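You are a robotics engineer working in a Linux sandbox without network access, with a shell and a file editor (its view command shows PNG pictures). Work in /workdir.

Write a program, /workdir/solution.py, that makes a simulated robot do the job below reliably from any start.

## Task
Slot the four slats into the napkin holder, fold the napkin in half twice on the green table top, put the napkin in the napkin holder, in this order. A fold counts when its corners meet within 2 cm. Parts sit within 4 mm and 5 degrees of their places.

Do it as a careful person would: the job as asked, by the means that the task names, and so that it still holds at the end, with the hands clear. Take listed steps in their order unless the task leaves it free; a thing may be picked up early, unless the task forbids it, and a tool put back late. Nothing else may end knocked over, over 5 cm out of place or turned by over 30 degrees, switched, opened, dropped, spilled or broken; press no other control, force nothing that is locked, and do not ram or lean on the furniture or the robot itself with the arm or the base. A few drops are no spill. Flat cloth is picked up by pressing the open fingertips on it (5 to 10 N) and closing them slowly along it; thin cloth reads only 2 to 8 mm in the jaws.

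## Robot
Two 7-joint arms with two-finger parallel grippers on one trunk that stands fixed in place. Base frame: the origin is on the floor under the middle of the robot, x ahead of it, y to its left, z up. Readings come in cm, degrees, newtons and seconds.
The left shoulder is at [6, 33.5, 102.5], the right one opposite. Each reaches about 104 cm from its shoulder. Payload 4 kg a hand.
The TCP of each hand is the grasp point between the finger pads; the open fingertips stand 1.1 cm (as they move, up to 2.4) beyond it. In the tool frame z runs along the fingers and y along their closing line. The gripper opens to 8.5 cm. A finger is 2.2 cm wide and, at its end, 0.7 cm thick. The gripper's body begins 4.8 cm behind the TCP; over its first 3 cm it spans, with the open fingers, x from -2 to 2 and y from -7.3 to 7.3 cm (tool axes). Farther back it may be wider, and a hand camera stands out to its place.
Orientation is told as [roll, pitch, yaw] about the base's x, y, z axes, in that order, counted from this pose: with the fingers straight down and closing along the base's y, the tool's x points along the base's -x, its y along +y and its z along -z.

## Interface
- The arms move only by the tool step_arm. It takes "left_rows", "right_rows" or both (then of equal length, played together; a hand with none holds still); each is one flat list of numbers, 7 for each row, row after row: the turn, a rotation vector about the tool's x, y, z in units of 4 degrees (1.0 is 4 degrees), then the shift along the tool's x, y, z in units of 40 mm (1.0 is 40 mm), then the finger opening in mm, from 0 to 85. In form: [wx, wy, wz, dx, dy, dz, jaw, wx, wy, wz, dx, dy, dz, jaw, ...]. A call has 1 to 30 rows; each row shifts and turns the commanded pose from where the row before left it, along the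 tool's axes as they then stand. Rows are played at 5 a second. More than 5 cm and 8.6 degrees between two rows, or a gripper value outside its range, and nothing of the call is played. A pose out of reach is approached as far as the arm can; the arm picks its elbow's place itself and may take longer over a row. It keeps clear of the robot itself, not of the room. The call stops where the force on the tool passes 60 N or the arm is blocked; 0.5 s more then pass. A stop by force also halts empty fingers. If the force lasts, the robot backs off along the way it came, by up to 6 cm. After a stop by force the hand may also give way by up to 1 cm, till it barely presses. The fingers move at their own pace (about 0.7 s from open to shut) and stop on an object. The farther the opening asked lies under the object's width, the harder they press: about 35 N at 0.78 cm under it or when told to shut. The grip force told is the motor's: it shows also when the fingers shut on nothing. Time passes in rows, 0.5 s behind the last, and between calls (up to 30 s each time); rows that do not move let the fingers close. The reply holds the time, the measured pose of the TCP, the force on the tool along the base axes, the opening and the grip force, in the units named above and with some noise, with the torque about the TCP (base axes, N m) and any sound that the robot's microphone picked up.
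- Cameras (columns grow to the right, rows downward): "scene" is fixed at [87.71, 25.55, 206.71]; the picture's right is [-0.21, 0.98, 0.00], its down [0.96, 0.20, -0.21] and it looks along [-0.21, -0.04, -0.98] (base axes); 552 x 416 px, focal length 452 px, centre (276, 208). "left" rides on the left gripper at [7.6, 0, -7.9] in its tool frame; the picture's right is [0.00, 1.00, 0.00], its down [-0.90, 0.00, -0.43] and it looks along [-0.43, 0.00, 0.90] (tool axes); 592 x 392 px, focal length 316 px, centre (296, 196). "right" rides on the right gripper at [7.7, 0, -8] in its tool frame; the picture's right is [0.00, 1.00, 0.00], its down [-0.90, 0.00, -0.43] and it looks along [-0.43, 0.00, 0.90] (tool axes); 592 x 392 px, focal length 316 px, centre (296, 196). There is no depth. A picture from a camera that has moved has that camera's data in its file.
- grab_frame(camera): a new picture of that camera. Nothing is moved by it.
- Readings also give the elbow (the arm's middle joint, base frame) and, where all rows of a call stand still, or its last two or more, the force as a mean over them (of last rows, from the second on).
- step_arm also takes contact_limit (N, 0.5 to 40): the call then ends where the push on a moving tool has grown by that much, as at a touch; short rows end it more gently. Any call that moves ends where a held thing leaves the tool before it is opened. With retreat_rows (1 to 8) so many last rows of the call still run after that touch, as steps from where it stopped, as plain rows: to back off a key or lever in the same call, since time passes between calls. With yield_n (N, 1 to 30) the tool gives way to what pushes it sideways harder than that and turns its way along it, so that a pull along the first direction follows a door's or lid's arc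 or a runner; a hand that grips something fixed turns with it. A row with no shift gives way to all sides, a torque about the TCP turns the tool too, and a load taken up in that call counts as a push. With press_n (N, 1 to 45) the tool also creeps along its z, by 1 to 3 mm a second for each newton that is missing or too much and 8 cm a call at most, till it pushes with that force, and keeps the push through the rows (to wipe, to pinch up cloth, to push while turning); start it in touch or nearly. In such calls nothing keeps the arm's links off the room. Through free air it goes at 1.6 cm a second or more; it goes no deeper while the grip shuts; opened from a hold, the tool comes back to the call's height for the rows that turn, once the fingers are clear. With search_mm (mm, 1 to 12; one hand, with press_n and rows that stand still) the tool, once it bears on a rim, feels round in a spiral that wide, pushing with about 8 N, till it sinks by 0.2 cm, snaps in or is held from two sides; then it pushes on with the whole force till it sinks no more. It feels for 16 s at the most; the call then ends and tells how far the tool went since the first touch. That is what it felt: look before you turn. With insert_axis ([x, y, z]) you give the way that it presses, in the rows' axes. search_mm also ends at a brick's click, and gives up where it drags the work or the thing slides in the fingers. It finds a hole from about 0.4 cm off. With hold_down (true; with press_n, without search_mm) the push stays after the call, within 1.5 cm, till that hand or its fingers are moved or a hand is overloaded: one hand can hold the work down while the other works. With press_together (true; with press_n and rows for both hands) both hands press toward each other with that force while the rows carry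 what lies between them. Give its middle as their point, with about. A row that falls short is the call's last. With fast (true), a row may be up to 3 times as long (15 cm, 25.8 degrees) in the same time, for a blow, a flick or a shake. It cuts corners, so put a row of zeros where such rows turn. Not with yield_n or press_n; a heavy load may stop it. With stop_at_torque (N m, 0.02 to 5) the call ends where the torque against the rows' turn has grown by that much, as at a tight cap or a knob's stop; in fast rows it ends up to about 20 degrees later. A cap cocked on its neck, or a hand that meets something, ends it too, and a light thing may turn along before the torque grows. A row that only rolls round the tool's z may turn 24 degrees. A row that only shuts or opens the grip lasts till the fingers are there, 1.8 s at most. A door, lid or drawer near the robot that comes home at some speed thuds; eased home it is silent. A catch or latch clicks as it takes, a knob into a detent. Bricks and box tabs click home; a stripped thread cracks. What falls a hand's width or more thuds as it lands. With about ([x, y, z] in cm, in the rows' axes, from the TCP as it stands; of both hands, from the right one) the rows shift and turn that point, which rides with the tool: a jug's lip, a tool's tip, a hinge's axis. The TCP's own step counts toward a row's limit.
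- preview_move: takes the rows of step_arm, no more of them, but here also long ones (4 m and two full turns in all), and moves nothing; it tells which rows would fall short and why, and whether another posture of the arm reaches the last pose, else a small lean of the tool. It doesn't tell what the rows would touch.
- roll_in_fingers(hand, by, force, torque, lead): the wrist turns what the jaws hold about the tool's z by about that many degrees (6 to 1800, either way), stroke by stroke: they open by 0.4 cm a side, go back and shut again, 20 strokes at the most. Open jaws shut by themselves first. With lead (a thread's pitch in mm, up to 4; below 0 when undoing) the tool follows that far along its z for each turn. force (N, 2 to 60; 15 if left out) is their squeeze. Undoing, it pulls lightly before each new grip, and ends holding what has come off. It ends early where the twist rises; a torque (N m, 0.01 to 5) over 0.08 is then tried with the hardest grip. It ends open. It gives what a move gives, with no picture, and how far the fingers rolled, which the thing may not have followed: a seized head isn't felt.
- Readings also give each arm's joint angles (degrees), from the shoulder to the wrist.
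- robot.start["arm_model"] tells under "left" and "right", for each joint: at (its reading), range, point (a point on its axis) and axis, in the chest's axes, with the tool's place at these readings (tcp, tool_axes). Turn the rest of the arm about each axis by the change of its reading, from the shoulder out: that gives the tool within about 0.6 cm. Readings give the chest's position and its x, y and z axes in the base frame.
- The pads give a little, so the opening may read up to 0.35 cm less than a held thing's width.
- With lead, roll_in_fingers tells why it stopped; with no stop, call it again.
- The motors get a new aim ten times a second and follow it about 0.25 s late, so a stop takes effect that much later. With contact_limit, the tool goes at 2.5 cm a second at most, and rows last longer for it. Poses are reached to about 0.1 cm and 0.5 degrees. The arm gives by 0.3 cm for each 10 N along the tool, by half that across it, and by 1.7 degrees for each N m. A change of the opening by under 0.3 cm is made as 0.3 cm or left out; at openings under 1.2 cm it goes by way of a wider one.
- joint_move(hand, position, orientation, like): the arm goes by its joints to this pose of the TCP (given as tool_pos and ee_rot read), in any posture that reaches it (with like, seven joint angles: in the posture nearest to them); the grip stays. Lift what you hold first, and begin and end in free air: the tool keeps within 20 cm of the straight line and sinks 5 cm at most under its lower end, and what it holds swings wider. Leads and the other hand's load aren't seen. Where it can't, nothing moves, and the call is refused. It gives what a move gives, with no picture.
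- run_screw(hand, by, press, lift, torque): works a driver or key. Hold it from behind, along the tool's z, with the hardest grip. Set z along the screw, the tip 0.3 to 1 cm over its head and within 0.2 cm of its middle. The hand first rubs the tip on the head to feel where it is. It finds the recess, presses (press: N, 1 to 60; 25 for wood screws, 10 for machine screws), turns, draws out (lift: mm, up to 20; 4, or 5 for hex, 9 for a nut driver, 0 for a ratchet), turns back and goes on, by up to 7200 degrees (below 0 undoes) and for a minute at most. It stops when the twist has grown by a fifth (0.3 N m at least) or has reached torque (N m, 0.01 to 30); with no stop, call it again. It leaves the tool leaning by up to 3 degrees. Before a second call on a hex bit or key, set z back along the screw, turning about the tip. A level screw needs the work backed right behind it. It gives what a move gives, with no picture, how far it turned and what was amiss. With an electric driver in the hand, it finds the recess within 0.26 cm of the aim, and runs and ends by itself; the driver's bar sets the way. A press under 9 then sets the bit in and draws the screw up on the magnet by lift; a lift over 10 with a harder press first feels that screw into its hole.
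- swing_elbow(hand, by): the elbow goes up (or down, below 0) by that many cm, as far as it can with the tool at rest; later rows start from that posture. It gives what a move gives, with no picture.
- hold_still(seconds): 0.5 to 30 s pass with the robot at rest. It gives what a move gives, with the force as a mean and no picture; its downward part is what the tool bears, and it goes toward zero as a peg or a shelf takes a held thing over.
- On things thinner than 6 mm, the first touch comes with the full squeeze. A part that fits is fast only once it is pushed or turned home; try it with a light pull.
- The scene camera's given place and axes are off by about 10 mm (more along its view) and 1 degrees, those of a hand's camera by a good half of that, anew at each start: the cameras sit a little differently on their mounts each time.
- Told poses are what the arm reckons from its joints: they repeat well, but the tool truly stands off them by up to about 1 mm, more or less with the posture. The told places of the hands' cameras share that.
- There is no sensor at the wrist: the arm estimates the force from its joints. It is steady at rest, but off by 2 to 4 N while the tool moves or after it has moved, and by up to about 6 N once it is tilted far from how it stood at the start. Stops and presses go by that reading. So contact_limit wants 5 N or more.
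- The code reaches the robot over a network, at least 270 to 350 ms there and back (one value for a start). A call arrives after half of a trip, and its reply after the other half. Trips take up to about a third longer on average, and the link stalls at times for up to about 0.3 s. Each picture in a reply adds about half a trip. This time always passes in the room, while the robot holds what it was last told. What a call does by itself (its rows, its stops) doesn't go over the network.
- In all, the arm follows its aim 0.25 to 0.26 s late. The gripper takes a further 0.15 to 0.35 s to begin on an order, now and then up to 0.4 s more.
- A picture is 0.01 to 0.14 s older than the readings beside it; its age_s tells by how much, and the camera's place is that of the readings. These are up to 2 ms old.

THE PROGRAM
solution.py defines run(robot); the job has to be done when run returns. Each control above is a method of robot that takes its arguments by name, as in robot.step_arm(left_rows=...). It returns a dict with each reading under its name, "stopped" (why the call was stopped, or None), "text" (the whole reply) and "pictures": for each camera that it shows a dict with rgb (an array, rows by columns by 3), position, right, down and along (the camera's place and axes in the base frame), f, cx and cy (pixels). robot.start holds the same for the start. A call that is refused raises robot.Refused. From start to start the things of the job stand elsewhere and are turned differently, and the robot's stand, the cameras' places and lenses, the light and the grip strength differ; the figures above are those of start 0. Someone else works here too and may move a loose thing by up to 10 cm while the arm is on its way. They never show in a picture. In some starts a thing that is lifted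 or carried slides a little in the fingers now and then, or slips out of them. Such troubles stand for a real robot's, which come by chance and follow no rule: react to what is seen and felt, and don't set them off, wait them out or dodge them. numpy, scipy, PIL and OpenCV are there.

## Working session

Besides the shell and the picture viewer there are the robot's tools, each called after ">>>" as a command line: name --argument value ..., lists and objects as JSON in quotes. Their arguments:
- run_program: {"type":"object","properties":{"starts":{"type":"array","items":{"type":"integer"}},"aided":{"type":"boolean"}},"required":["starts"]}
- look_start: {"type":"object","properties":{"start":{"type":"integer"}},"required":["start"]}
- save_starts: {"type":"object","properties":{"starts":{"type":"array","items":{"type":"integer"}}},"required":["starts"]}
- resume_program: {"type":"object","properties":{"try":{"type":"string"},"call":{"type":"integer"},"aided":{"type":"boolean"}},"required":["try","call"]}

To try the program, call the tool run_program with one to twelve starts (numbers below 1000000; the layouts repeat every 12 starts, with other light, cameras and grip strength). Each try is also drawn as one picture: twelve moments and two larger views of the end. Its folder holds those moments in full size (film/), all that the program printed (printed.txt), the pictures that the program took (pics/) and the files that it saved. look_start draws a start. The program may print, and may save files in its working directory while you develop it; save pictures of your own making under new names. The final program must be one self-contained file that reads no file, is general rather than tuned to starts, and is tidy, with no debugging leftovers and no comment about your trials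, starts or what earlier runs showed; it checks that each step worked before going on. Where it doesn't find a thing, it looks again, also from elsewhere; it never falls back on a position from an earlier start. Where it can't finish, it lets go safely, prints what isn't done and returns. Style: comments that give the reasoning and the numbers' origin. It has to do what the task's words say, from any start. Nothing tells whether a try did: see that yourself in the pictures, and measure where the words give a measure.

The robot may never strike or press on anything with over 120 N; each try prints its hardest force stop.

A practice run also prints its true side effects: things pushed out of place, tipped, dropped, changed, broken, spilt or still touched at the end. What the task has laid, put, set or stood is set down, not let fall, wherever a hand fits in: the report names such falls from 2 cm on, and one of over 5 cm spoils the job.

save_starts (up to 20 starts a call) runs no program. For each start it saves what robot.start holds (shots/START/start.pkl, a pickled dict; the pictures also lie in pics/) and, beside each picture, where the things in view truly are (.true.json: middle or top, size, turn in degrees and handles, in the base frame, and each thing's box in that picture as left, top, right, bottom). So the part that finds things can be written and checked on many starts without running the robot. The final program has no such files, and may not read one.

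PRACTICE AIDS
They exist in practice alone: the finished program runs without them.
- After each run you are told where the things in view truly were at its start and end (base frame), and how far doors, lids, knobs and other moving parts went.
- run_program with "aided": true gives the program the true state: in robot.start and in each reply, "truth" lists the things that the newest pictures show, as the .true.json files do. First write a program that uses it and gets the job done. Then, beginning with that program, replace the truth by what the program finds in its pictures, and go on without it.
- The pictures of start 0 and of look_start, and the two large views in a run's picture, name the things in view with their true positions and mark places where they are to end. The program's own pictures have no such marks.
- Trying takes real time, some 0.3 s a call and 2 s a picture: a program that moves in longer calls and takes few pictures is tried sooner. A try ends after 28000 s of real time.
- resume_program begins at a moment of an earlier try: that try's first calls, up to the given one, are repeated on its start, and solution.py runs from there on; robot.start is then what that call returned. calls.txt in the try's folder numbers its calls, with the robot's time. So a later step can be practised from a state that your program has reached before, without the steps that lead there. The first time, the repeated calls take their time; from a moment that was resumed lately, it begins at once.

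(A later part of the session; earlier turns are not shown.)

```bash
cd /workdir; cat src/a_head.py src/c_bench.py src/y_run.py
```

```text
"""Slot four slats into the napkin holder, fold the napkin twice, lay it in the holder."""
import itertools
import math
import re
from typing import NamedTuple

import cv2
import numpy as np
from scipy.spatial.transform import Rotation

HANDS = ("left", "right")
OTHER = {"left": "right", "right": "left"}
SIDE = {"left": 1, "right": -1}
UP = np.array([0.0, 0.0, 1.0])


class Mishap(Exception):
    """A step did not work; the program looks again and goes on from what it sees."""


class GiveUp(Exception):
    """The job cannot be finished."""


# ---------------------------------------------------------------- geometry

def unit(azimuth):
    a = math.radians(azimuth)
    return np.array([math.cos(a), math.sin(a), 0.0])


def azimuth_of(v):
    return math.degrees(math.atan2(v[1], v[0]))


def wrap(angle, period=360.0):
    return (angle + period / 2) % period - period / 2


def apart(a, b):
    """Distance seen from above."""
    return np.linalg.norm((np.asarray(a) - b)[..., :2], axis=-1)


def turn_by(rotvec):
    return cv2.Rodrigues(np.radians(np.array(rotvec, float)))[0]


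def turn_z(angle):
    return turn_by([0.0, 0.0, angle])


def join_axes(heading, lean_x=0.0, lean_y=0.0):
    """Tool axes with x towards the heading and the fingers leaning from straight down towards (lean_x, lean_y)."""
    return turn_by([lean_y, -lean_x, 0.0]) @ turn_z(heading) @ np.diag([1.0, -1.0, -1.0])


def split_axes(axes):
    """The inverse of join_axes."""
    d = axes[:, 2]
    lean = d[:2] / max(np.hypot(*d[:2]), 1e-9) * math.degrees(math.acos(np.clip(-d[2], -1, 1)))
    return np.r_[azimuth_of((turn_by([lean[1], -lean[0], 0]).T @ axes)[:, 0]), lean]


def tip_reach(opening):
    """How far the fingertips stand beyond the TCP: they swing on 5.75 cm links, from 1.1 (open) to 2.4 (shut)."""
    return math.sqrt(5.75 ** 2 - (opening / 2 - 0.55) ** 2) - 3.3


def gripper_points(opening):
    """Points on the outside of fingers, body and camera, in the tool's frame, for judging clearance."""
    y, tip = opening / 2, tip_reach(opening)
    profile = [(1.1, y, tip), (1.1, y + 0.75, tip), (1.1, y + 0.75, tip - 1.2), (1.1, y + 1.35, tip - 1.9),
               (1.35, y + 1.35, tip - 3.3), (1.35, y + 3.1, tip - 4.7), (2.0, 7.0, -6.0), (3.8, 4.0, -7.8)]
    rim = np.vstack([np.linspace(a, b, 4) for a, b in zip(profile, profile[1:])])
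    camera = np.mgrid[6:9.1:1.5, -4.5:4.6:1.5, -6.5:-6].reshape(3, -1).T
    return np.vstack([rim * [x, side, 1] for x in (-1, 0, 1) for side in (-1, 1)] + [camera])


# ---------------------------------------------------------------- arms

class Arms:
    """Turns tool poses (place, axes[, opening in cm]) into rows, and tells which poses are in reach."""
    UPPER_ARM, FOREARM, HAND = 42.08, 31.43, 30.95  # lengths between the joints of the arm model

    def __init__(self, robot):
        self.robot = robot
        self.reading = robot.start
        chest = np.array(robot.start["chest position"], float)
        self.shoulder = {h: chest + [6.0, SIDE[h] * 33.5, 0.0] for h in HANDS}
        self.jaw = {h: float(np.clip(robot.start[h + "_width"], 0, 8.5)) for h in HANDS}

    def call(self, control, **arguments):
        try:
            self.reading = getattr(self.robot, control)(**arguments)
        except self.robot.Refused as reason:
            raise Mishap(f"the robot refused a move: {reason}") from None

    def pose(self, hand):
        turn = Rotation.from_euler("xyz", self.reading[hand + "_ee_rot"], degrees=True).as_matrix()
        return np.array(self.reading[hand + "_tool_pos"], float), turn @ np.diag([-1.0, 1.0, -1.0])

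    def width(self, hand):
        return self.reading[hand + "_width"]

    def holds(self, hand):
        """Whether the shut fingers have something rigid between them."""
        return self.jaw[hand] == 0 and self.width(hand) > 0.45

    def posture(self, hand, place, axes):
        """Shoulder-to-wrist distance, the three wrist angles and the arm's azimuth, with the elbow up."""
        d = axes[:, 2]
        span = place - self.HAND * d - self.shoulder[hand]
        stretch = np.linalg.norm(span)
        cosine = (stretch ** 2 + self.FOREARM ** 2 - self.UPPER_ARM ** 2) / (2 * stretch * self.FOREARM)
        slope = math.asin(span[2] / stretch) - math.acos(max(-1.0, min(1.0, cosine)))
        azimuth = azimuth_of(span)
        forearm = unit(azimuth) * math.cos(slope) + UP * math.sin(slope)
        under = unit(azimuth) * math.sin(slope) - UP * math.cos(slope)
        bend = math.degrees(math.acos(max(-1.0, min(1.0, forearm @ d))))
        twist = math.degrees(math.atan2(unit(azimuth + 90) @ d, under @ d))
        roll = math.degrees(math.atan2(forearm @ axes[:, 1], forearm @ axes[:, 0]))
        return stretch, bend, twist, roll, azimuth

    def margin(self, hand, place, axes, *_):
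        """Room left to the nearest limit, roughly in cm; a nearly straight wrist counts as one, as it is singular."""
        stretch, bend, twist, roll, _ = self.posture(hand, place, axes)
        return min(73.4 - stretch, stretch - 26, (116 - bend) / 3, (bend - 18) / 3, (135 - abs(twist)) / 8,
                   (170 - abs(roll)) / 5)

    def angles(self, hand, place, axes):
        """Heading and lean, the heading unwound so that the last joint stays within its range on the way."""
        angles = split_axes(axes)
        *_, roll, azimuth = self.posture(hand, place, axes)
        angles[0] = azimuth + roll + wrap(angles[0] - azimuth - roll)
        return angles

    def between(self, hand, start, goal, share):
        a, b = self.angles(hand, *start[:2]), self.angles(hand, *goal[:2])
        return start[0] + (goal[0] - start[0]) * share, join_axes(*(a + (b - a) * share))

    def rows(self, ways, step):
        """Rows of at most `step` cm and 8 degrees that take the hands through their poses together."""
        state = {h: (*self.pose(h), self.jaw[h]) for h in ways}
        rows = {h: [] for h in ways}
        for k in range(max(map(len, ways.values()))):
            goals = {h: (*way[min(k, len(way) - 1)], state[h][2])[:3] for h, way in ways.items()}
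            count = 1
            for h, goal in goals.items():
                change = self.angles(h, *goal[:2]) - self.angles(h, *state[h][:2])
                count = max(count, math.ceil(np.linalg.norm(goal[0] - state[h][0]) / step - 0.02),
                            math.ceil((abs(change[0]) + np.hypot(*change[1:])) / 8 - 0.02))
            for h, goal in goals.items():
                poses = [self.between(h, state[h], goal, i / count) for i in range(count + 1)]
                for (place, axes), (next_place, next_axes) in zip(poses, poses[1:]):
                    turn = Rotation.from_matrix(axes.T @ next_axes).as_rotvec(degrees=True)
                    rows[h].append([*turn / 4, *(next_place - place) @ axes / 4, goal[2] * 10])
            state = goals
        return rows

    def play(self, rows, **options):
        """Returns whether all rows were played to their end."""
        first = 0
        while first < len(next(iter(rows.values()))):
            part = {h: r[first:first + 30] for h, r in rows.items()}
            flat = {h + "_rows": [float(x) for row in r for x in row] for h, r in part.items()}
            self.call("step_arm", **flat, **options)
            self.jaw.update({h: r[-1][6] / 10 for h, r in part.items()})
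            lost = re.search(r"row (\d+).*left the tool", self.reading["text"])
            if lost and all(r[int(lost[1]) - 1][6] > 0 for r in part.values()):
                first += int(lost[1])  # open fingers that only rested on the cloth have lost nothing
                continue
            if lost:
                self.settle(1.0)  # the fingers are still closing on nothing
            if self.reading["stopped"] or "out of reach" in self.reading["text"]:
                return False
            first += 30
        return True

    def follow(self, ways, step=4.0, **options):
        if min(self.margin(h, *pose) for h, way in ways.items() for pose in way) < -2:
            raise Mishap("a pose lies out of reach")
        return self.play(self.rows(ways, step), **options)

    def move(self, hand, *way, step=4.0, **options):
        return self.follow({hand: way}, step, **options)

    def grip(self, hands, *openings, **options):
        return self.play({h: [[0.0] * 6 + [w * 10] for w in openings] for h in hands}, **options)

    def settle(self, seconds=0.5):
        self.call("hold_still", seconds=seconds)

    def reset_posture(self, hand):
        """Rows let the elbow drift, and can even take the wrist through its straight position. In free air, this puts
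        the arm back into the posture that `margin` reckons with."""
        _, bend, _, roll, azimuth = self.posture(hand, *self.pose(hand))
        joints = self.reading[hand + "_joint angles"]
        if joints[5] < 0:
            self.call("joint_move", hand=hand, position=self.reading[hand + "_tool_pos"],
                      orientation=self.reading[hand + "_ee_rot"], like=[-azimuth, 25.0, 0.0, 90.0, 0.0, bend, -roll])
        elif abs(joints[4]) > 20:
            self.call("swing_elbow", hand=hand, by=15)

# ---------------------------------------------------------------- the workplace

class Bench:
    """The robot at the table: moving about, looking, and what is known of table and holder."""

    def __init__(self, robot):
        self.robot, self.arms = robot, Arms(robot)
        # The mounts' errors as the robot's description gives them.
        self.cameras = {"scene": Camera(1.2, 1.0), "left": Camera(0.5, 0.6), "right": Camera(0.5, 0.6)}
        self.table = self.holder = None
        self.seated = []  # the holder's sides that have their slat
        self.cloth = None  # points of the table that the napkin covered at the start

    @property
    def level(self):
        """The height of the table top, 1 cm under the holder's floor."""
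        return self.holder.place[2] - 1.0

    def go(self, ways, step=4.0):
        """A move through free air."""
        if not self.arms.follow(ways, step):
            raise Mishap("a move was cut short")

    def rest(self, *hands):
        """Before the shoulder and outward: clear of the table, the other arm and the scene camera's view."""
        arms = self.arms
        for hand in hands:
            place = arms.shoulder[hand] + [33, 22 * SIDE[hand], -3]
            if np.linalg.norm(arms.pose(hand)[0] - place) > 3:
                arms.move(hand, (place, join_axes(50 * SIDE[hand]), 0 if arms.holds(hand) else 8.5))
                arms.reset_posture(hand)
            if np.linalg.norm(arms.pose(hand)[0] - place) > 3:
                self.go({hand: [(place, join_axes(50 * SIDE[hand]))]})

    def rise(self, hands, by, opening=None):
        """Lifts the hands, drawing each towards its shoulder as far as the arm needs for that."""
        arms, ways = self.arms, {}
        for hand in hands:
            place, axes = arms.pose(hand)
            inward = unit(azimuth_of(arms.shoulder[hand] - place))
            goals = [place + UP * by + inward * d for d in range(8)]
            goal = next((p for p in goals if arms.margin(hand, p, axes) > 0), goals[0])
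            ways[hand] = [(goal, axes, arms.jaw[hand] if opening is None else opening)]
        arms.play(arms.rows(ways, 2.0))

    def let_go(self):
        """The last resort: shut hands go straight down till they touch, and open there. Low hands then come up."""
        arms = self.arms
        shut = {hand: arms.pose(hand) for hand in HANDS if arms.jaw[hand] == 0}
        if shut:
            ways = {hand: [(np.r_[place[:2], self.level + 3.2], axes)] for hand, (place, axes) in shut.items()}
            arms.play(arms.rows(ways, 1.0), contact_limit=8)
            arms.grip(shut, *[max(map(arms.width, shut)) + 1.5] * 4)
        low = [hand for hand in HANDS if self.table and arms.pose(hand)[0][2] < self.level + 11]
        if low:
            self.rise(low, 10)

    def look(self, camera):
        if camera != "scene":
            self.arms.settle()
        return View(self.cameras[camera], self.robot.grab_frame(camera=camera)["pictures"][camera])

    def look_at(self, hand, target, distance, slant=(0, 0), heading=None):
        """A picture of the target, with the line of sight leaning by `slant`, or as near to that as the arm reaches."""
        arms = self.arms
        outward = azimuth_of(target - arms.shoulder[hand])
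        now = arms.angles(hand, *arms.pose(hand))[0]
        best = math.inf, None
        for extra, turn in itertools.product(range(-20, 61, 4), outward + np.arange(-150, 151, 15)):
            turn = turn if heading is None else heading
            sight = join_axes(turn, *(slant + unit(outward)[:2] * extra))
            axes = np.c_[sight[:, 1], -sight[:, 0], sight[:, 2]] @ CAMERA_AXES.T
            place = target - sight[:, 2] * distance - axes @ CAMERA_PLACE
            # With the fingers near upright, the wrist stays well bent on the way from one view to the next.
            cost = abs(extra) + 0.5 * np.hypot(*split_axes(axes)[1:]) + 0.02 * abs(turn - now)
            if cost < best[0] and arms.margin(hand, place, axes) > 1.5 and place[2] > self.level + 13:
                best = cost, (place, axes, 8.5)
        if best[1]:
            self.rest(OTHER[hand])
            self.go({hand: [best[1]]})
            return self.look(hand)
        raise Mishap("a place cannot be looked at")

    def nearer_hand(self, target):
        return min(HANDS, key=lambda h: apart(target, self.arms.shoulder[h]))

    def sweep(self):
        """Pictures of the whole table, for as long as they are asked for: the scene camera's with both arms out of its
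        way, then the hand cameras'. From 48 cm one takes in 60 x 90 cm."""
        self.rest(*HANDS)
        yield self.look("scene")
        for aside in (0, 30, -30):
            target = self.table.world([20 - self.table.boxes[0, 1, 0], aside, 0])
            yield self.look_at(self.nearer_hand(target), target, 48)

    def search_holder(self):
        """The scene camera first, then the hand cameras from high up along the table."""
        self.rest(*HANDS)
        # Before anything is measured, the holder is taken to be at desk height, and its size tells the rest.
        level, doubt = (self.holder.place[2], 0.0) if self.table else (75.0, 4.0)
        for hand, ahead, aside in ((None, 0, 0), ("right", 65, 25), ("left", 65, -10), ("left", 65, 20)):
            if hand:
                self.go({hand: [(self.arms.shoulder[hand] + [ahead - 25, aside, 12], join_axes(0, 40), 8.5)]})
            holder = find_holder(self.look(hand or "scene"), level, doubt, self.holder)
            self.rest(*HANDS)
            if holder:
                self.holder = holder
                return
        raise GiveUp("the napkin holder is not to be seen")

    def calibrate(self):
        """Finds the holder, the table's height and the three cameras' true mounts in one fit. Each hand sees the
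        holder with four turns of the wrist, which tells a fault of the mount from one in the holder's place."""
        for _ in range(4):
            self.search_holder()
            views = []
            for hand in ("right", "left"):
                outward = azimuth_of(self.holder.place - self.arms.shoulder[hand])
                for turn, distance in ((-130, 40), (-50, 33), (30, 42), (110, 33)):
                    views.append(self.look_at(hand, self.holder.place, distance, heading=outward + turn * SIDE[hand]))
                    self.holder = find_holder(views[-1], self.holder.place[2], 2.0, self.holder) or self.holder
            for camera in self.cameras.values():
                camera.fix = np.zeros(6)
            holder = fit(self.holder, views, [2, 2, 2, 0, 0, 3], (30, 22, 14, 10, 6, 4, 3, 2, 2),
                         [self.cameras[h] for h in HANDS], [(view, OpenFingers(*view.tool())) for view in views])
            self.rest(*HANDS)
            scene = self.look("scene")
            seen = fit(holder, [scene], np.zeros(6), (16, 12, 8, 5, 3, 2), [self.cameras["scene"]])
            # The arms' own errors set a view off by up to 2 pixels; more than 4 mean that the holder was moved.
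            singly = [fit(holder, [view], [0.2, 0.2, 0.2, 0, 0, 0.3], (4, 3, 2)) for view in views]
            if min(h.support[0] for h in singly + [seen]) > 0.4:
                self.holder = holder
                middle, sides, turn = rectangle(scene.on_level(np.argwhere(grow(scene.table_top(), 2))[:, ::-1], self.level))
                self.table = Thing(middle, turn_z(turn), [([0, 0, -1.5], [*sides / 2, 1.5])])
                cells = self.table_cells(0.0, pitch=1.0)
                self.cloth = cells[scene.shows(grow(grow(scene.blue, 6), -4), cells)]
                return
        raise GiveUp("the pictures of the holder do not agree")

    def table_cells(self, height, border=0.0, pitch=0.5):
        """A grid over the table, at that height above it."""
        a, b = self.table.boxes[0, 1, :2] + border
        x, y = np.mgrid[-a:a:pitch, -b:b:pitch]
        return self.table.world(np.dstack([x, y, np.full(x.shape, height)]))

    def inside_rim(self, points):
        """How far the points lie from the table's nearest edge."""
        return (self.table.boxes[0, 1, :2] - np.abs(self.table.local(points)[..., :2])).min(-1)

    def taken_places(self):
        """Points of all that is wooden or red on the table; its own wooden edge shows up to 2.5 cm inside the rim."""
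        cells, scene = self.table_cells(1.0), self.look("scene")
        taken = scene.shows(grow(grow(scene.wood | scene.red, -1), 1), cells) & (self.inside_rim(cells) > 2.5)
        return np.vstack([cells[taken], self.holder.world(np.mgrid[-12:13:2, -12:13:2, 0:1].reshape(3, -1).T)])

    def inspect_holder(self, hand=None):
        """Measures the holder from above and tells which of its sides have a slat seated. Returns the view."""
        for _ in range(3):
            view = self.look_at(hand or self.nearer_hand(self.holder.place), self.holder.place, 36)
            holder = fit(self.holder, [view], [1, 1, 0, 0, 0, 3])
            if holder.support[0] < 0.6:
                holder = find_holder(view, self.holder.place[2], last=self.holder)
            if not holder:
                self.search_holder()
                continue
            moved = apart(holder.place, self.holder.place)
            # Seen from the holder's middle, a slat that stands 0.4 cm high shows 1 pixel further out.
            slats = [fit(holder.slot(k), [view], [0.05, 0.03, 0.03, 0, 0, 0], (3, 2)) for k in range(4)]
            self.seated = [k for k in range(4) if slats[k].support[0] > 0.38 and filled_share(slats[k], [view]) > 0.75]
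            self.holder = fit(holder.filled(self.seated), [view], [0.3, 0.3, 0, 0, 0, 1], (4, 3, 2))
            if moved < 4:
                return view
        raise Mishap("the holder could not be measured")



# ---------------------------------------------------------------- the job

def run(robot):
    bench, folding = Bench(robot), None
    try:
        bench.calibrate()
        Slatting(bench).run()
        folding = Folding(bench)
        folding.run()
    except (GiveUp, Mishap) as reason:
        print(f"Not done ({reason}): {4 - len(bench.seated)} of the 4 slats, {2 - (folding.folds if folding else 0)} "
              "of the 2 folds, and putting the napkin in the holder.")
    try:
        bench.let_go()
        bench.rest(*HANDS)
    except Mishap as reason:
        print(f"Not done ({reason}): drawing the hands back.")
```

```bash
cd /workdir; cat src/b_vision.py
```

```text
# ---------------------------------------------------------------- pictures

# The hand cameras' told place and axes (right, down, along) in the tool's frame.
CAMERA_PLACE = np.array([7.65, 0.0, -7.94])
CAMERA_AXES = np.array([[0, -0.9026, -0.4306], [1, 0, 0], [0, -0.4306, 0.9026]])
CUBE = np.array(list(itertools.product((-1.0, 1.0), repeat=3)))


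def grow(mask, by):
    """Widens a mask by so many cells, or narrows it if `by` is negative."""
    disc = cv2.getStructuringElement(cv2.MORPH_ELLIPSE, (2 * abs(by) + 1,) * 2)
    return (cv2.dilate if by > 0 else cv2.erode)(mask.astype(np.uint8), disc) > 0


def patches(mask, least):
    """The connected patches of at least so many cells, the largest first."""
    count, labels, stats, _ = cv2.connectedComponentsWithStats(mask.astype(np.uint8), connectivity=4)
    return [labels == i for i in sorted(range(1, count), key=lambda i: -stats[i, 4]) if stats[i, 4] >= least]


def rectangle(points):
    """Middle, sides and turn (within 45 degrees) of the smallest rectangle round the points, seen from above."""
    middle, sides, turn = cv2.minAreaRect(points[:, :2].astype(np.float32))
    if round((turn - wrap(turn, 90)) / 90) % 2:
        sides = sides[::-1]
    return np.r_[middle, points[0, 2]], np.array(sides), wrap(turn, 90)


class Camera:
    """What has been learnt of one camera: how it truly sits on its mount, and how it renders the table's green."""

    def __init__(self, off_cm, off_degrees):
        self.fix = np.zeros(6)
        self.spread = np.repeat([off_cm, off_degrees], 3)
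        self.green = None


class View:
    """One picture, with its pixels sorted by colour."""

    def __init__(self, camera, picture):
        self.camera = camera
        self.told = (np.array(picture["position"], float),
                     np.array([picture["right"], picture["down"], picture["along"]], float).T)
        self.f, self.centre = picture["f"], np.array([picture["cx"], picture["cy"]]) - 0.5
        self.rgb = np.asarray(picture["rgb"], np.float32)
        self.size = np.array(self.rgb.shape[1::-1])
        # log(R/G) and log(G/B), counted from those of the table, are free of shading and of the camera's cast.
        smooth = cv2.GaussianBlur(self.rgb, (0, 0), 0.7) + 4
        tint, bright = np.log(smooth[..., :2] / smooth[..., 1:]), smooth.max(2)
        if camera.green is None:
            lit = tint[(bright > 60) & (tint[..., 1] > 0.08)]
            greenness = lit[:, 1] - 3 * lit[:, 0]
            camera.green = np.median(lit[greenness > np.percentile(greenness, 90)], axis=0)
            for _ in range(3):
                camera.green = np.median(lit[np.linalg.norm(lit - camera.green, axis=1) < 0.07], axis=0)
        # The limits lie midway between the table (0, 0), wood (0.35, 0.15), slats (0.8, -0.1) and blue (-0.2, -0.6).
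        a, b = np.moveaxis(tint - camera.green, 2, 0)
        self.red = (a - 0.45 * b > 0.45) & (bright > 25)
        pale = (bright > 232) & (a + b > 0.1) & (b > -0.01)  # wood so bright that its red is clipped
        self.wood = (pale | (a > 0.16) & (b > 0.7 * a - 0.24)) & ~self.red & (bright > 45)
        self.green = (np.abs(a) < 0.11) & (b > -0.09 + 0.7 * np.maximum(a, 0)) & ~pale & (bright > 35)
        self.blue = (b < -0.38) & (a < 0.05) & (bright > 35)
        self.dark = (bright < 62) & ~self.red & ~self.green
        # The napkin's white has the tint of the robot's grey, but even in shadow it is 0.6 times as bright as the table.
        table = np.median(bright[self.green]) if self.green.any() else 255
        self.lit = bright > 0.6 * table
        self.cloth = (b < -0.11) & (a < 0.2) & self.lit | self.blue & (b < -0.45)

    def pose(self, fix=None):
        fix = self.camera.fix if fix is None else fix
        place, axes = self.told
        return place + axes @ fix[:3], axes @ turn_by(fix[3:])

    def tool(self):
        """The pose of the tool that carried the camera."""
        axes = self.told[1] @ CAMERA_AXES.T
        return self.told[0] - axes @ CAMERA_PLACE, axes

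    def project(self, points, fix=None):
        place, axes = self.pose(fix)
        local = (points - place) @ axes
        return self.centre + self.f * local[..., :2] / np.maximum(local[..., 2:], 0.5)

    def on_level(self, pixels, z):
        """Where the rays of these pixels meet the height z."""
        place, axes = self.pose()
        pixels = np.asarray(pixels, float)
        rays = np.concatenate([(pixels - self.centre) / self.f, np.ones(pixels.shape[:-1] + (1,))], -1) @ axes.T
        return place + rays * (z - place[2]) / np.minimum(rays[..., 2:], -0.05)

    def at(self, mask, pixels, outside=False):
        cell = np.rint(pixels).astype(int)
        inside = ((cell >= 0) & (cell < self.size)).all(-1)
        cell = np.clip(cell, 0, self.size - 1)
        return np.where(inside, mask[cell[..., 1], cell[..., 0]], outside)

    def shows(self, mask, points, outside=False):
        return self.at(mask, self.project(points), outside)

    def span(self, z):
        """Pixels to a cm at that height, straight under the camera."""
        return self.f / (self.pose()[0][2] - z)

    def without_specks(self, mask, z):
        """Leaves out what is under 0.5 cm wide."""
        radius = int(0.25 * self.span(z))
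        return grow(grow(mask, -radius), radius)

    def cover(self, things):
        """The pixels that these things take up."""
        mask = np.zeros(self.rgb.shape[:2], np.uint8)
        for thing in things:
            for middle, half in thing.boxes:
                corners = np.clip(self.project(thing.world(middle + CUBE * half)), -4000, 4000)
                cv2.fillConvexPoly(mask, cv2.convexHull(np.rint(corners * 8).astype(np.int32)), 1, shift=3)
        return mask > 0

    def table_top(self):
        """The pixels of the table and of what lies on it: the hull of the large green patches."""
        green = patches(grow(self.green, -2), 1200)
        mask = np.zeros(self.rgb.shape[:2], np.uint8)
        if green:
            cv2.fillConvexPoly(mask, cv2.convexHull(np.argwhere(np.any(green, axis=0))[:, ::-1].astype(np.int32)), 1)
        return mask > 0


class Thing:
    """A rigid thing made of boxes, each a (middle, half sizes) in the thing's own frame."""
    boxes = ()

    def __init__(self, place, axes, boxes=None):
        self.place, self.axes = np.array(place, float), axes
        self.boxes = self.boxes if boxes is None else np.array(boxes, float)
        # Set by fit, for each view: how many points of the outline were found, and their share of those in view.
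        self.found = self.support = None

    def world(self, points):
        return self.place + np.asarray(points) @ self.axes.T

    def local(self, points):
        return (points - self.place) @ self.axes

    def moved(self, change):
        return type(self)(self.world(change[:3]), self.axes @ turn_by(change[3:6]), self.boxes)

    def distance(self, points):
        excess = np.abs(self.local(points)[..., None, :] - self.boxes[:, 0]) - self.boxes[:, 1]
        return (np.linalg.norm(np.maximum(excess, 0), axis=-1) + np.minimum(excess.max(-1), 0)).min(-1)

    def edges(self, eye):
        """(start, end, outward) of each edge between a face that the eye sees and one that it doesn't."""
        for middle, half in self.boxes:
            facing = np.array([eye - middle < -half, eye - middle > half])
            for (k, i, j), si, sj in itertools.product(((0, 1, 2), (1, 2, 0), (2, 0, 1)), (0, 1), (0, 1)):
                if facing[si, i] != facing[sj, j]:
                    out = np.zeros(3)
                    out[[i, j]] = 2 * si - 1, 2 * sj - 1
                    along = np.eye(3)[k] * (half[k] - 0.2)  # corners are blurred
                    yield middle + out * half - along, middle + out * half + along, out

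    def outline(self, view):
        """Points of the silhouette, their pixels and the outward normals there."""
        rows = []
        for start, end, out in self.edges(self.local(view.pose()[0])):
            length = np.linalg.norm(end - start)
            points = np.linspace(start, end, max(4, int(length / 0.4)))
            rows.append([points, points + 0.05 * (end - start) / length, points + 0.05 * out])
        points = np.concatenate(rows, axis=1)
        pixels, along, outward = view.project(self.world(points))
        normals = (along - pixels)[:, ::-1] * [1, -1]
        normals /= np.linalg.norm(normals, axis=1, keepdims=True) + 1e-9
        normals *= np.sign(((outward - pixels) * normals).sum(1))[:, None]
        keep = ((pixels > 5) & (pixels < view.size - 6)).all(1)
        if len(self.boxes) > 1:
            keep &= ~view.at(view.cover([self]), pixels + 2.5 * normals)
        return points[0, keep], pixels[keep], normals[keep]


class Slat(Thing):
    """Axes: along its length, through its faces, across its width. Sizes as measured in calibrated pictures."""
    boxes = np.array([([0, 0, 0], [9.65, 0.45, 2.0])])
    body = np.mgrid[-9.4:9.5:0.94, -0.25:0.3:0.5, -1.8:1.9:0.9].reshape(3, -1).T
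    weight, shading = 0.2, 1

    @staticmethod
    def colours(view):
        return view.red, ~view.red & ~view.dark

    def flipped(self, along, across):
        """The same slat with its axes named the other way round (signs of 1 or -1)."""
        return Slat(self.place, self.axes * [along, along * across, across])

    def lowest(self):
        return self.world(CUBE * self.boxes[0, 1])[:, 2].min()


class Holder(Thing):
    """Its origin is the middle of the base's top. Sizes as measured in calibrated pictures: a base of 24 x 24 x 1 cm,
    and posts 3.2 cm high, each a core with two outer cheeks and an inner pillar, between which the slots lie."""
    POST = 3.2
    SLOT_LINE, SLOT_END = 10.45, 9.75
    boxes = np.array([([0, 0, -0.5], [12, 12, 0.5])] + [
        ([sx * x, sy * y, 1.6], [a, b, 1.6]) for sx, sy in CUBE[::2, :2]
        for x, y, a, b in ((10.78, 10.78, 1.03, 1.03), (11.46, 9.4, 0.35, 0.35), (9.4, 11.46, 0.35, 0.35),
                           (9.45, 9.45, 0.4, 0.4))])
    weight, shading = 0.05, 1

    @staticmethod
    def colours(view):
        return view.wood | view.red, ~view.wood & ~view.red & ~view.dark

    def slot(self, k):
        """A slat seated in side k."""
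        return Slat(self.world(unit(90 * k) * self.SLOT_LINE + 2.0 * UP), self.axes @ turn_z(90 * k + 90))

    def filled(self, sides):
        """The holder with slats in these sides."""
        slats = [(self.local(self.slot(k).place), np.abs(turn_z(90 * k + 90) @ Slat.boxes[0, 1])) for k in sides]
        return Holder(self.place, self.axes, [*Holder.boxes, *slats])


class OpenFingers(Thing):
    """The straight edges of the two pads at full opening, in the tool's frame, short of their rounded corners.
    They move with the camera, so the arm's own errors don't enter and they weigh much more than the holder."""
    weight, shading = 2.0, 0

    @staticmethod
    def colours(view):
        return ~view.green & ~view.wood & ~view.red, view.green

    def edges(self, eye):
        for side in (1, -1):
            yield from np.array([([-1.02, 4.25, -1.2], [-1.02, 4.25, 0.4], [-1, -1, 0]),
                                 ([-0.55, 4.25, 0.91], [0.55, 4.25, 0.91], [0, -1, 1]),
                                 ([1.1, 4.94, 0.1], [1.1, 4.94, 0.55], [1, 1, 0]),
                                 ([1.0, 4.45, 0.79], [1.0, 4.8, 0.79], [1, 0, 1])]) * [1, side, 1]


class Rim(Thing):
    """The table's edge that faces the robot: x runs into the table, y along the edge."""
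    weight, shading = 0.05, 0

    @staticmethod
    def colours(view):
        return view.green, view.wood

    def edges(self, eye):
        yield np.array([[0, -40.0, 0], [0, 40, 0], [-1, 0, 0]])


def find_edges(view, thing, reach, hidden=None):
    """Looks along each normal of the outline, up to `reach` pixels, for the change from the thing's colour to the
    background's. Returns the points that have one, their normals, where it lies, and how many points were in view."""
    points, pixels, normals = thing.outline(view)
    if hidden is not None:
        clear = ~view.at(hidden, pixels - 3 * normals) & ~view.at(hidden, pixels + 3 * normals)
        points, pixels, normals = points[clear], pixels[clear], normals[clear]
    steps = np.arange(-reach - 3, reach + 3.5)
    inside, outside = (view.at(m, pixels[:, None] + steps[:, None] * normals[:, None]) for m in thing.colours(view))
    crossing = inside[:, 1:-5] & inside[:, 2:-4] & outside[:, 5:-1] & outside[:, 6:]
    found = crossing.any(1)
    offset = steps[3:-3][np.where(crossing, np.abs(steps[3:-3]), np.inf).argmin(1)][found]
    pixels, normals = pixels[found], normals[found]
    # To a fraction of a pixel: add up how much of the inner colour the blurred pixels hold. For coloured things only
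    # the hue counts, as their side faces and shadows change the brightness right at the edge.
    for _ in range(3 if found.any() else 0):
        line = pixels[:, None] + (offset[:, None] + np.arange(-3.5, 3.6, 0.5))[..., None] * normals[:, None]
        colour = cv2.remap(view.rgb, line.astype(np.float32), None, cv2.INTER_LINEAR, borderMode=cv2.BORDER_REPLICATE)
        inner, outer = colour[:, :3].mean(1), colour[:, -3:].mean(1)
        grey = (inner + outer) / (np.linalg.norm(inner + outer, axis=1, keepdims=True) + 1e-6)
        axis = inner - outer - thing.shading * grey * ((inner - outer) * grey).sum(1, keepdims=True)
        share = ((colour - outer[:, None]) * axis[:, None]).sum(2) / (((inner - outer) * axis).sum(1)[:, None] + 1e-6)
        offset = offset + np.clip(0.5 * share[:, 3:-3].sum(1) - 2.25, -1.5, 1.5)
    return points[found], normals, (pixels * normals).sum(1) + offset, len(points)


def fit(thing, views, freedom, reaches=(12, 8, 5, 3, 2, 2), cameras=(), known=(), hidden=None):
    """Moves the thing till its silhouette lies on the edges seen (robust least squares). `freedom` is how far off it
    may be, in cm and degrees along and about its own axes. The mounts of `cameras` are fitted along with it, helped
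    by `known`, pairs of a view and a thing whose place is certain. `hidden` gives for each view pixels to leave out."""
    spread = np.concatenate([freedom] + [camera.spread for camera in cameras])
    free = np.flatnonzero(spread)
    x = np.concatenate([np.zeros(6)] + [camera.fix for camera in cameras])
    sights = [(view, None) for view in views] + list(known)

    def misfit(x):
        moved, fixes = thing.moved(x), dict(zip(cameras, x[6:].reshape(-1, 6)))
        return [(view.project((other or moved).world(points), fixes.get(view.camera)) * normals).sum(1) - edge
                for (view, other), (points, normals, edge, _) in zip(sights, matches)]

    for reach in reaches:
        matches = [find_edges(view, other or thing.moved(x), reach, hidden and hidden[view]) for view, other in sights]
        trust = np.concatenate([np.full(len(m[0]), (other or thing).weight) for m, (_, other) in zip(matches, sights)])
        for _ in range(2):
            error = np.concatenate(misfit(x))
            slope = np.array([np.concatenate(misfit(x + 0.01 * np.eye(len(x))[i])) - error for i in free]).T / 0.01
            weight = trust / (1 + (error / (0.3 * reach)) ** 2)
            x[free] -= np.linalg.solve(slope.T @ (slope * weight[:, None]) + np.diag(spread[free] ** -2.0),
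                                       slope.T @ (weight * error) + x[free] / spread[free] ** 2)
        for camera, fix in zip(cameras, x[6:].reshape(-1, 6)):
            camera.fix = fix.copy()
    fitted = thing.moved(x)
    fitted.found = np.array([(np.abs(error) < 1.5).sum() for error in misfit(x)])
    fitted.support = fitted.found / np.maximum([m[3] for m in matches], 20)
    return fitted


def still_there(thing, view, hidden):
    """A rough check, to 8 pixels: seated slats lean by up to 2 mm in their slots, which is 5 pixels close up."""
    points, _, _, count = find_edges(view, thing, 8, hidden)
    return len(points) > 0.45 * max(count, 20)


def find_holder(view, level, level_doubt=0.0, last=None):
    """The holder, as the square of wood on the table, or None. `level` is the height of its base's top, if doubtful
    to be corrected from its size in the picture; its sides keep the numbers that they had in `last`."""
    eye, span = view.pose()[0], view.span(level)
    # Gaps of up to 1.6 cm are closed, and what is under 5 cm wide, like a slat that touches it, is cut off.
    gap, spur = int(0.8 * span), int(2.5 * span)
    wood = grow(grow(grow((view.wood | view.red) & view.table_top(), gap), -gap - spur), spur)
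    for patch in patches(wood, 200 * span ** 2):
        middle, sides, turn = rectangle(view.on_level(np.argwhere(patch)[:, ::-1], level))
        if level_doubt:
            middle = eye + (middle - eye) * np.clip(24.3 / sides.mean(), 0.7, 1.4)
        if last:
            turn += 90 * round((azimuth_of(last.axes[:, 0]) - turn) / 90)
        holder = fit(Holder(middle, turn_z(turn), last and last.boxes), [view], [2, 2, level_doubt, 0, 0, 5],
                     (20, 12, 8, 5, 3, 2, 2))
        if holder.support[0] > 0.5:
            return holder
    return None


def filled_share(slat, views):
    """How much of the slat's body falls on red, or where the fingers or the picture's border hide it. A wrinkle of the
    napkin may hide it too, but is less likely to, and counts for less."""
    return np.mean([view.shows(np.where(view.red | view.dark, 1, 0.6 * view.cloth), slat.world(Slat.body), 1)
                    for view in views])


def longest_bar(cells):
    """Middle and direction of the straight bar that holds most of the cells, or None; by lines through random pairs."""
    best = 100, None, None
    for a, b in np.random.default_rng(0).choice(cells, (600, 2)) if len(cells) > 200 else []:
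        if np.linalg.norm(a - b) > 9:
            along = (b - a) / np.linalg.norm(b - a)
            where = (cells - a) @ along
            near = ((cells - a) ** 2).sum(1) - where ** 2 < 0.7 ** 2
            count = np.minimum(np.unique(np.floor(where[near]), return_counts=True)[1], 12).sum()
            best = max(best, (count, a, along), key=lambda entry: entry[0])
    _, middle, along = best
    if middle is None:
        return None
    for _ in range(4):
        bar = ((cells - middle) ** 2).sum(1) - ((cells - middle) @ along) ** 2 < 2.3 ** 2
        middle = cells[bar].mean(0)
        along = np.linalg.eigh(np.cov(cells[bar].T))[1][:, 2]
    return middle + along * np.percentile((cells[bar] - middle) @ along, [1, 99]).mean(), along, bar


JUMPS = np.array([np.eye(6)[i] * by * sign for sign in (1, -1)
                  for i, by in ((0, 2), (0, 4), (0, 6), (1, 1.2), (2, 1.2), (3, 25), (3, 50), (4, 7))])


def best_slat(starts, views, level, others):
    """The slat whose outline fits the pictures best, or None. Slats that touch merge into one patch of red, in which a
    fit can get stuck, so it is tried again after jumps along and about the slat for as long as that does better."""
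    hidden = {view: view.cover(others) for view in views}

    def fitted(start, free=1):
        start.place[2] += max(0.0, level - start.lowest())
        return fit(start, views, [1.5, 1, 1, 15 * free, 2 + 3 * free, 5], (14, 9, 5, 3, 2)[1 - free:], hidden=hidden)

    def merit(slat):
        """Up to 1 each for the outline, which has about 115 points, and for the body."""
        possible = slat.lowest() > level - 0.6 and all(
            (other.distance(slat.world(Slat.body)) < 0).mean() < 0.1 for other in others)
        return slat.found.mean() / 115 + filled_share(slat, views) if possible else 0.0

    slat = max(map(fitted, starts), key=merit)
    while slat.support.mean() < 0.85:
        better = max((fitted(slat.moved(jump)) for jump in JUMPS), key=merit)
        if merit(better) < merit(slat) + 0.02:
            break
        slat = better
    # The roll is what the pictures tell least well. A slat seldom rests a few degrees off its edge or its face, and
    # never far off them with nothing to lean on.
    roll = wrap(math.degrees(math.atan2(*slat.axes[2, 1:])), 90)
    propped = all((grow(view.cover([slat]), 4) & (view.without_specks(view.wood, level) | hidden[view])).any()
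                  for view in views)
    if abs(roll) < 16 or not propped:
        jumps = [(-roll, 0)] if abs(roll) < 16 else itertools.product((-roll, 90 - roll), (0, 0.8, -0.8))
        square = max((fitted(slat.moved([0, 0, aside, turn, 0, 0]), 0) for turn, aside in jumps), key=merit)
        if not propped or merit(square) > merit(slat) - 0.4:
            slat = square
    return slat if merit(slat) > 1.1 and slat.support.mean() > 0.3 and filled_share(slat, views) > 0.75 else None


def find_slats(views, spot, level, seated):
    """The loose slats round a spot, however they lie. Space is carved down to what is red in all views, and slats are
    the straight bars in it."""
    cells = spot * [1, 1, 0] + np.mgrid[-17:17:0.4, -17:17:0.4, level + 0.4:level + 10:0.4].reshape(3, -1).T
    for view in views:
        cells = cells[view.shows(view.red | view.dark, cells, True)]
    cells = cells[np.sum([view.shows(view.red, cells) for view in views], axis=0) >= len(views) - 1]
    for slat in seated:
        cells = cells[slat.distance(cells) > 0.8]
    slats = []
    for _ in range(7):
        bar = longest_bar(cells)
        if not bar:
            break
        middle, along, members = bar
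        aside = unit(azimuth_of(along) + 90)
        upright = Slat(middle, np.c_[along, aside, np.cross(along, aside)])
        starts = [upright.moved([0, 0, 0, roll, 0, 0]) for roll in np.arange(0, 180, 22.5)]
        slat = best_slat(starts, views, level, slats + seated)
        slats += [slat] if slat else []
        cells = cells[slat.distance(cells) > 1.0 if slat else ~members]
    # A slat is fitted better once it is known which of the edges round it are its neighbours'. And the images of
    # different slats can add up to a ghost above or between them, which is then left with no outline of its own.
    for _ in range(2 * len(slats) * (len(slats) > 1)):
        slat = slats.pop(0)
        slat = best_slat([slat], views, level, slats + seated)
        slats += [slat] if slat else []
    return [slat for slat in slats if apart(slat.place, spot) < 13]  # the others are cut off by the pictures' borders


class Outline:
    """The napkin as it lies, in the rim's frame. Its corners run near left, near right, far right, far left."""

    def __init__(self, points):
        self.middle, self.sides, self.turn = rectangle(points)
        self.corners = np.array([points[np.argmax(points @ unit(self.turn + a))] for a in (135, -135, -45, 45)])
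        self.fullness = cv2.contourArea(points[:, :2].astype(np.float32)) / self.sides.prod()


def cloth_points(view, rim, height=0.0):
    """The border of the napkin's pixels, cast on the table, or None if there are none."""
    span, blue = view.span(rim.place[2]), grow(grow(view.blue, -1), 1)
    # No part of the check lies more than 2.5 cm from a blue square.
    near_blue = cv2.distanceTransform((~blue).astype(np.uint8), cv2.DIST_L2, 5) < 2.8 * span
    mask = grow(grow(grow(view.cloth, 1), -3), 2) & near_blue
    patch = max(patches(mask, 12 * span ** 2), key=lambda p: (p & blue).sum(), default=None)
    if patch is None:
        return None
    border = max(cv2.findContours(patch.astype(np.uint8), cv2.RETR_EXTERNAL, cv2.CHAIN_APPROX_NONE)[0], key=len)[:, 0]
    return rim.local(view.on_level(border, rim.place[2] + height)) * [1, 1, 0]


def cloth_corner(view, rim, expected, outward):
    """The corner of the cloth on the table that points `outward` (signs along x and y), within 4 cm of where it is
    expected, or None. Close under the hand the cloth is too dim for its tint to tell, so all counts as cloth that is
    not table, lit wood or the shut fingers."""
    fingers = Thing(*view.tool(), [([0, 0, 0], [1.3, 1.5, 2.5]), ([0, 0, -3.6], [1.5, 4, 2])])
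    x, y = np.mgrid[-4:4:0.1, -4:4:0.1]
    cells = expected * [1, 1, 0] + np.dstack([x, y, 0.1 + 0 * x])
    cloth = view.shows(~view.green & ~(view.wood & view.lit) & ~view.cover([fingers]), rim.world(cells))
    found = patches(grow(grow(cloth & (cells[..., 0] > 0.7), -3), 5) & cloth, 150)
    if not found:
        return None
    # Where two layers lie a little apart, the two directions find one corner each.
    cells = cells[found[0]]
    corner = np.mean([cells[np.argmax(cells[:, :2] @ (outward * w))] for w in np.array([(1, 0.45), (0.45, 1)])], axis=0)
    return corner * [1, 1, 0] if np.abs(corner - expected)[:2].max() < 3.6 else None
```

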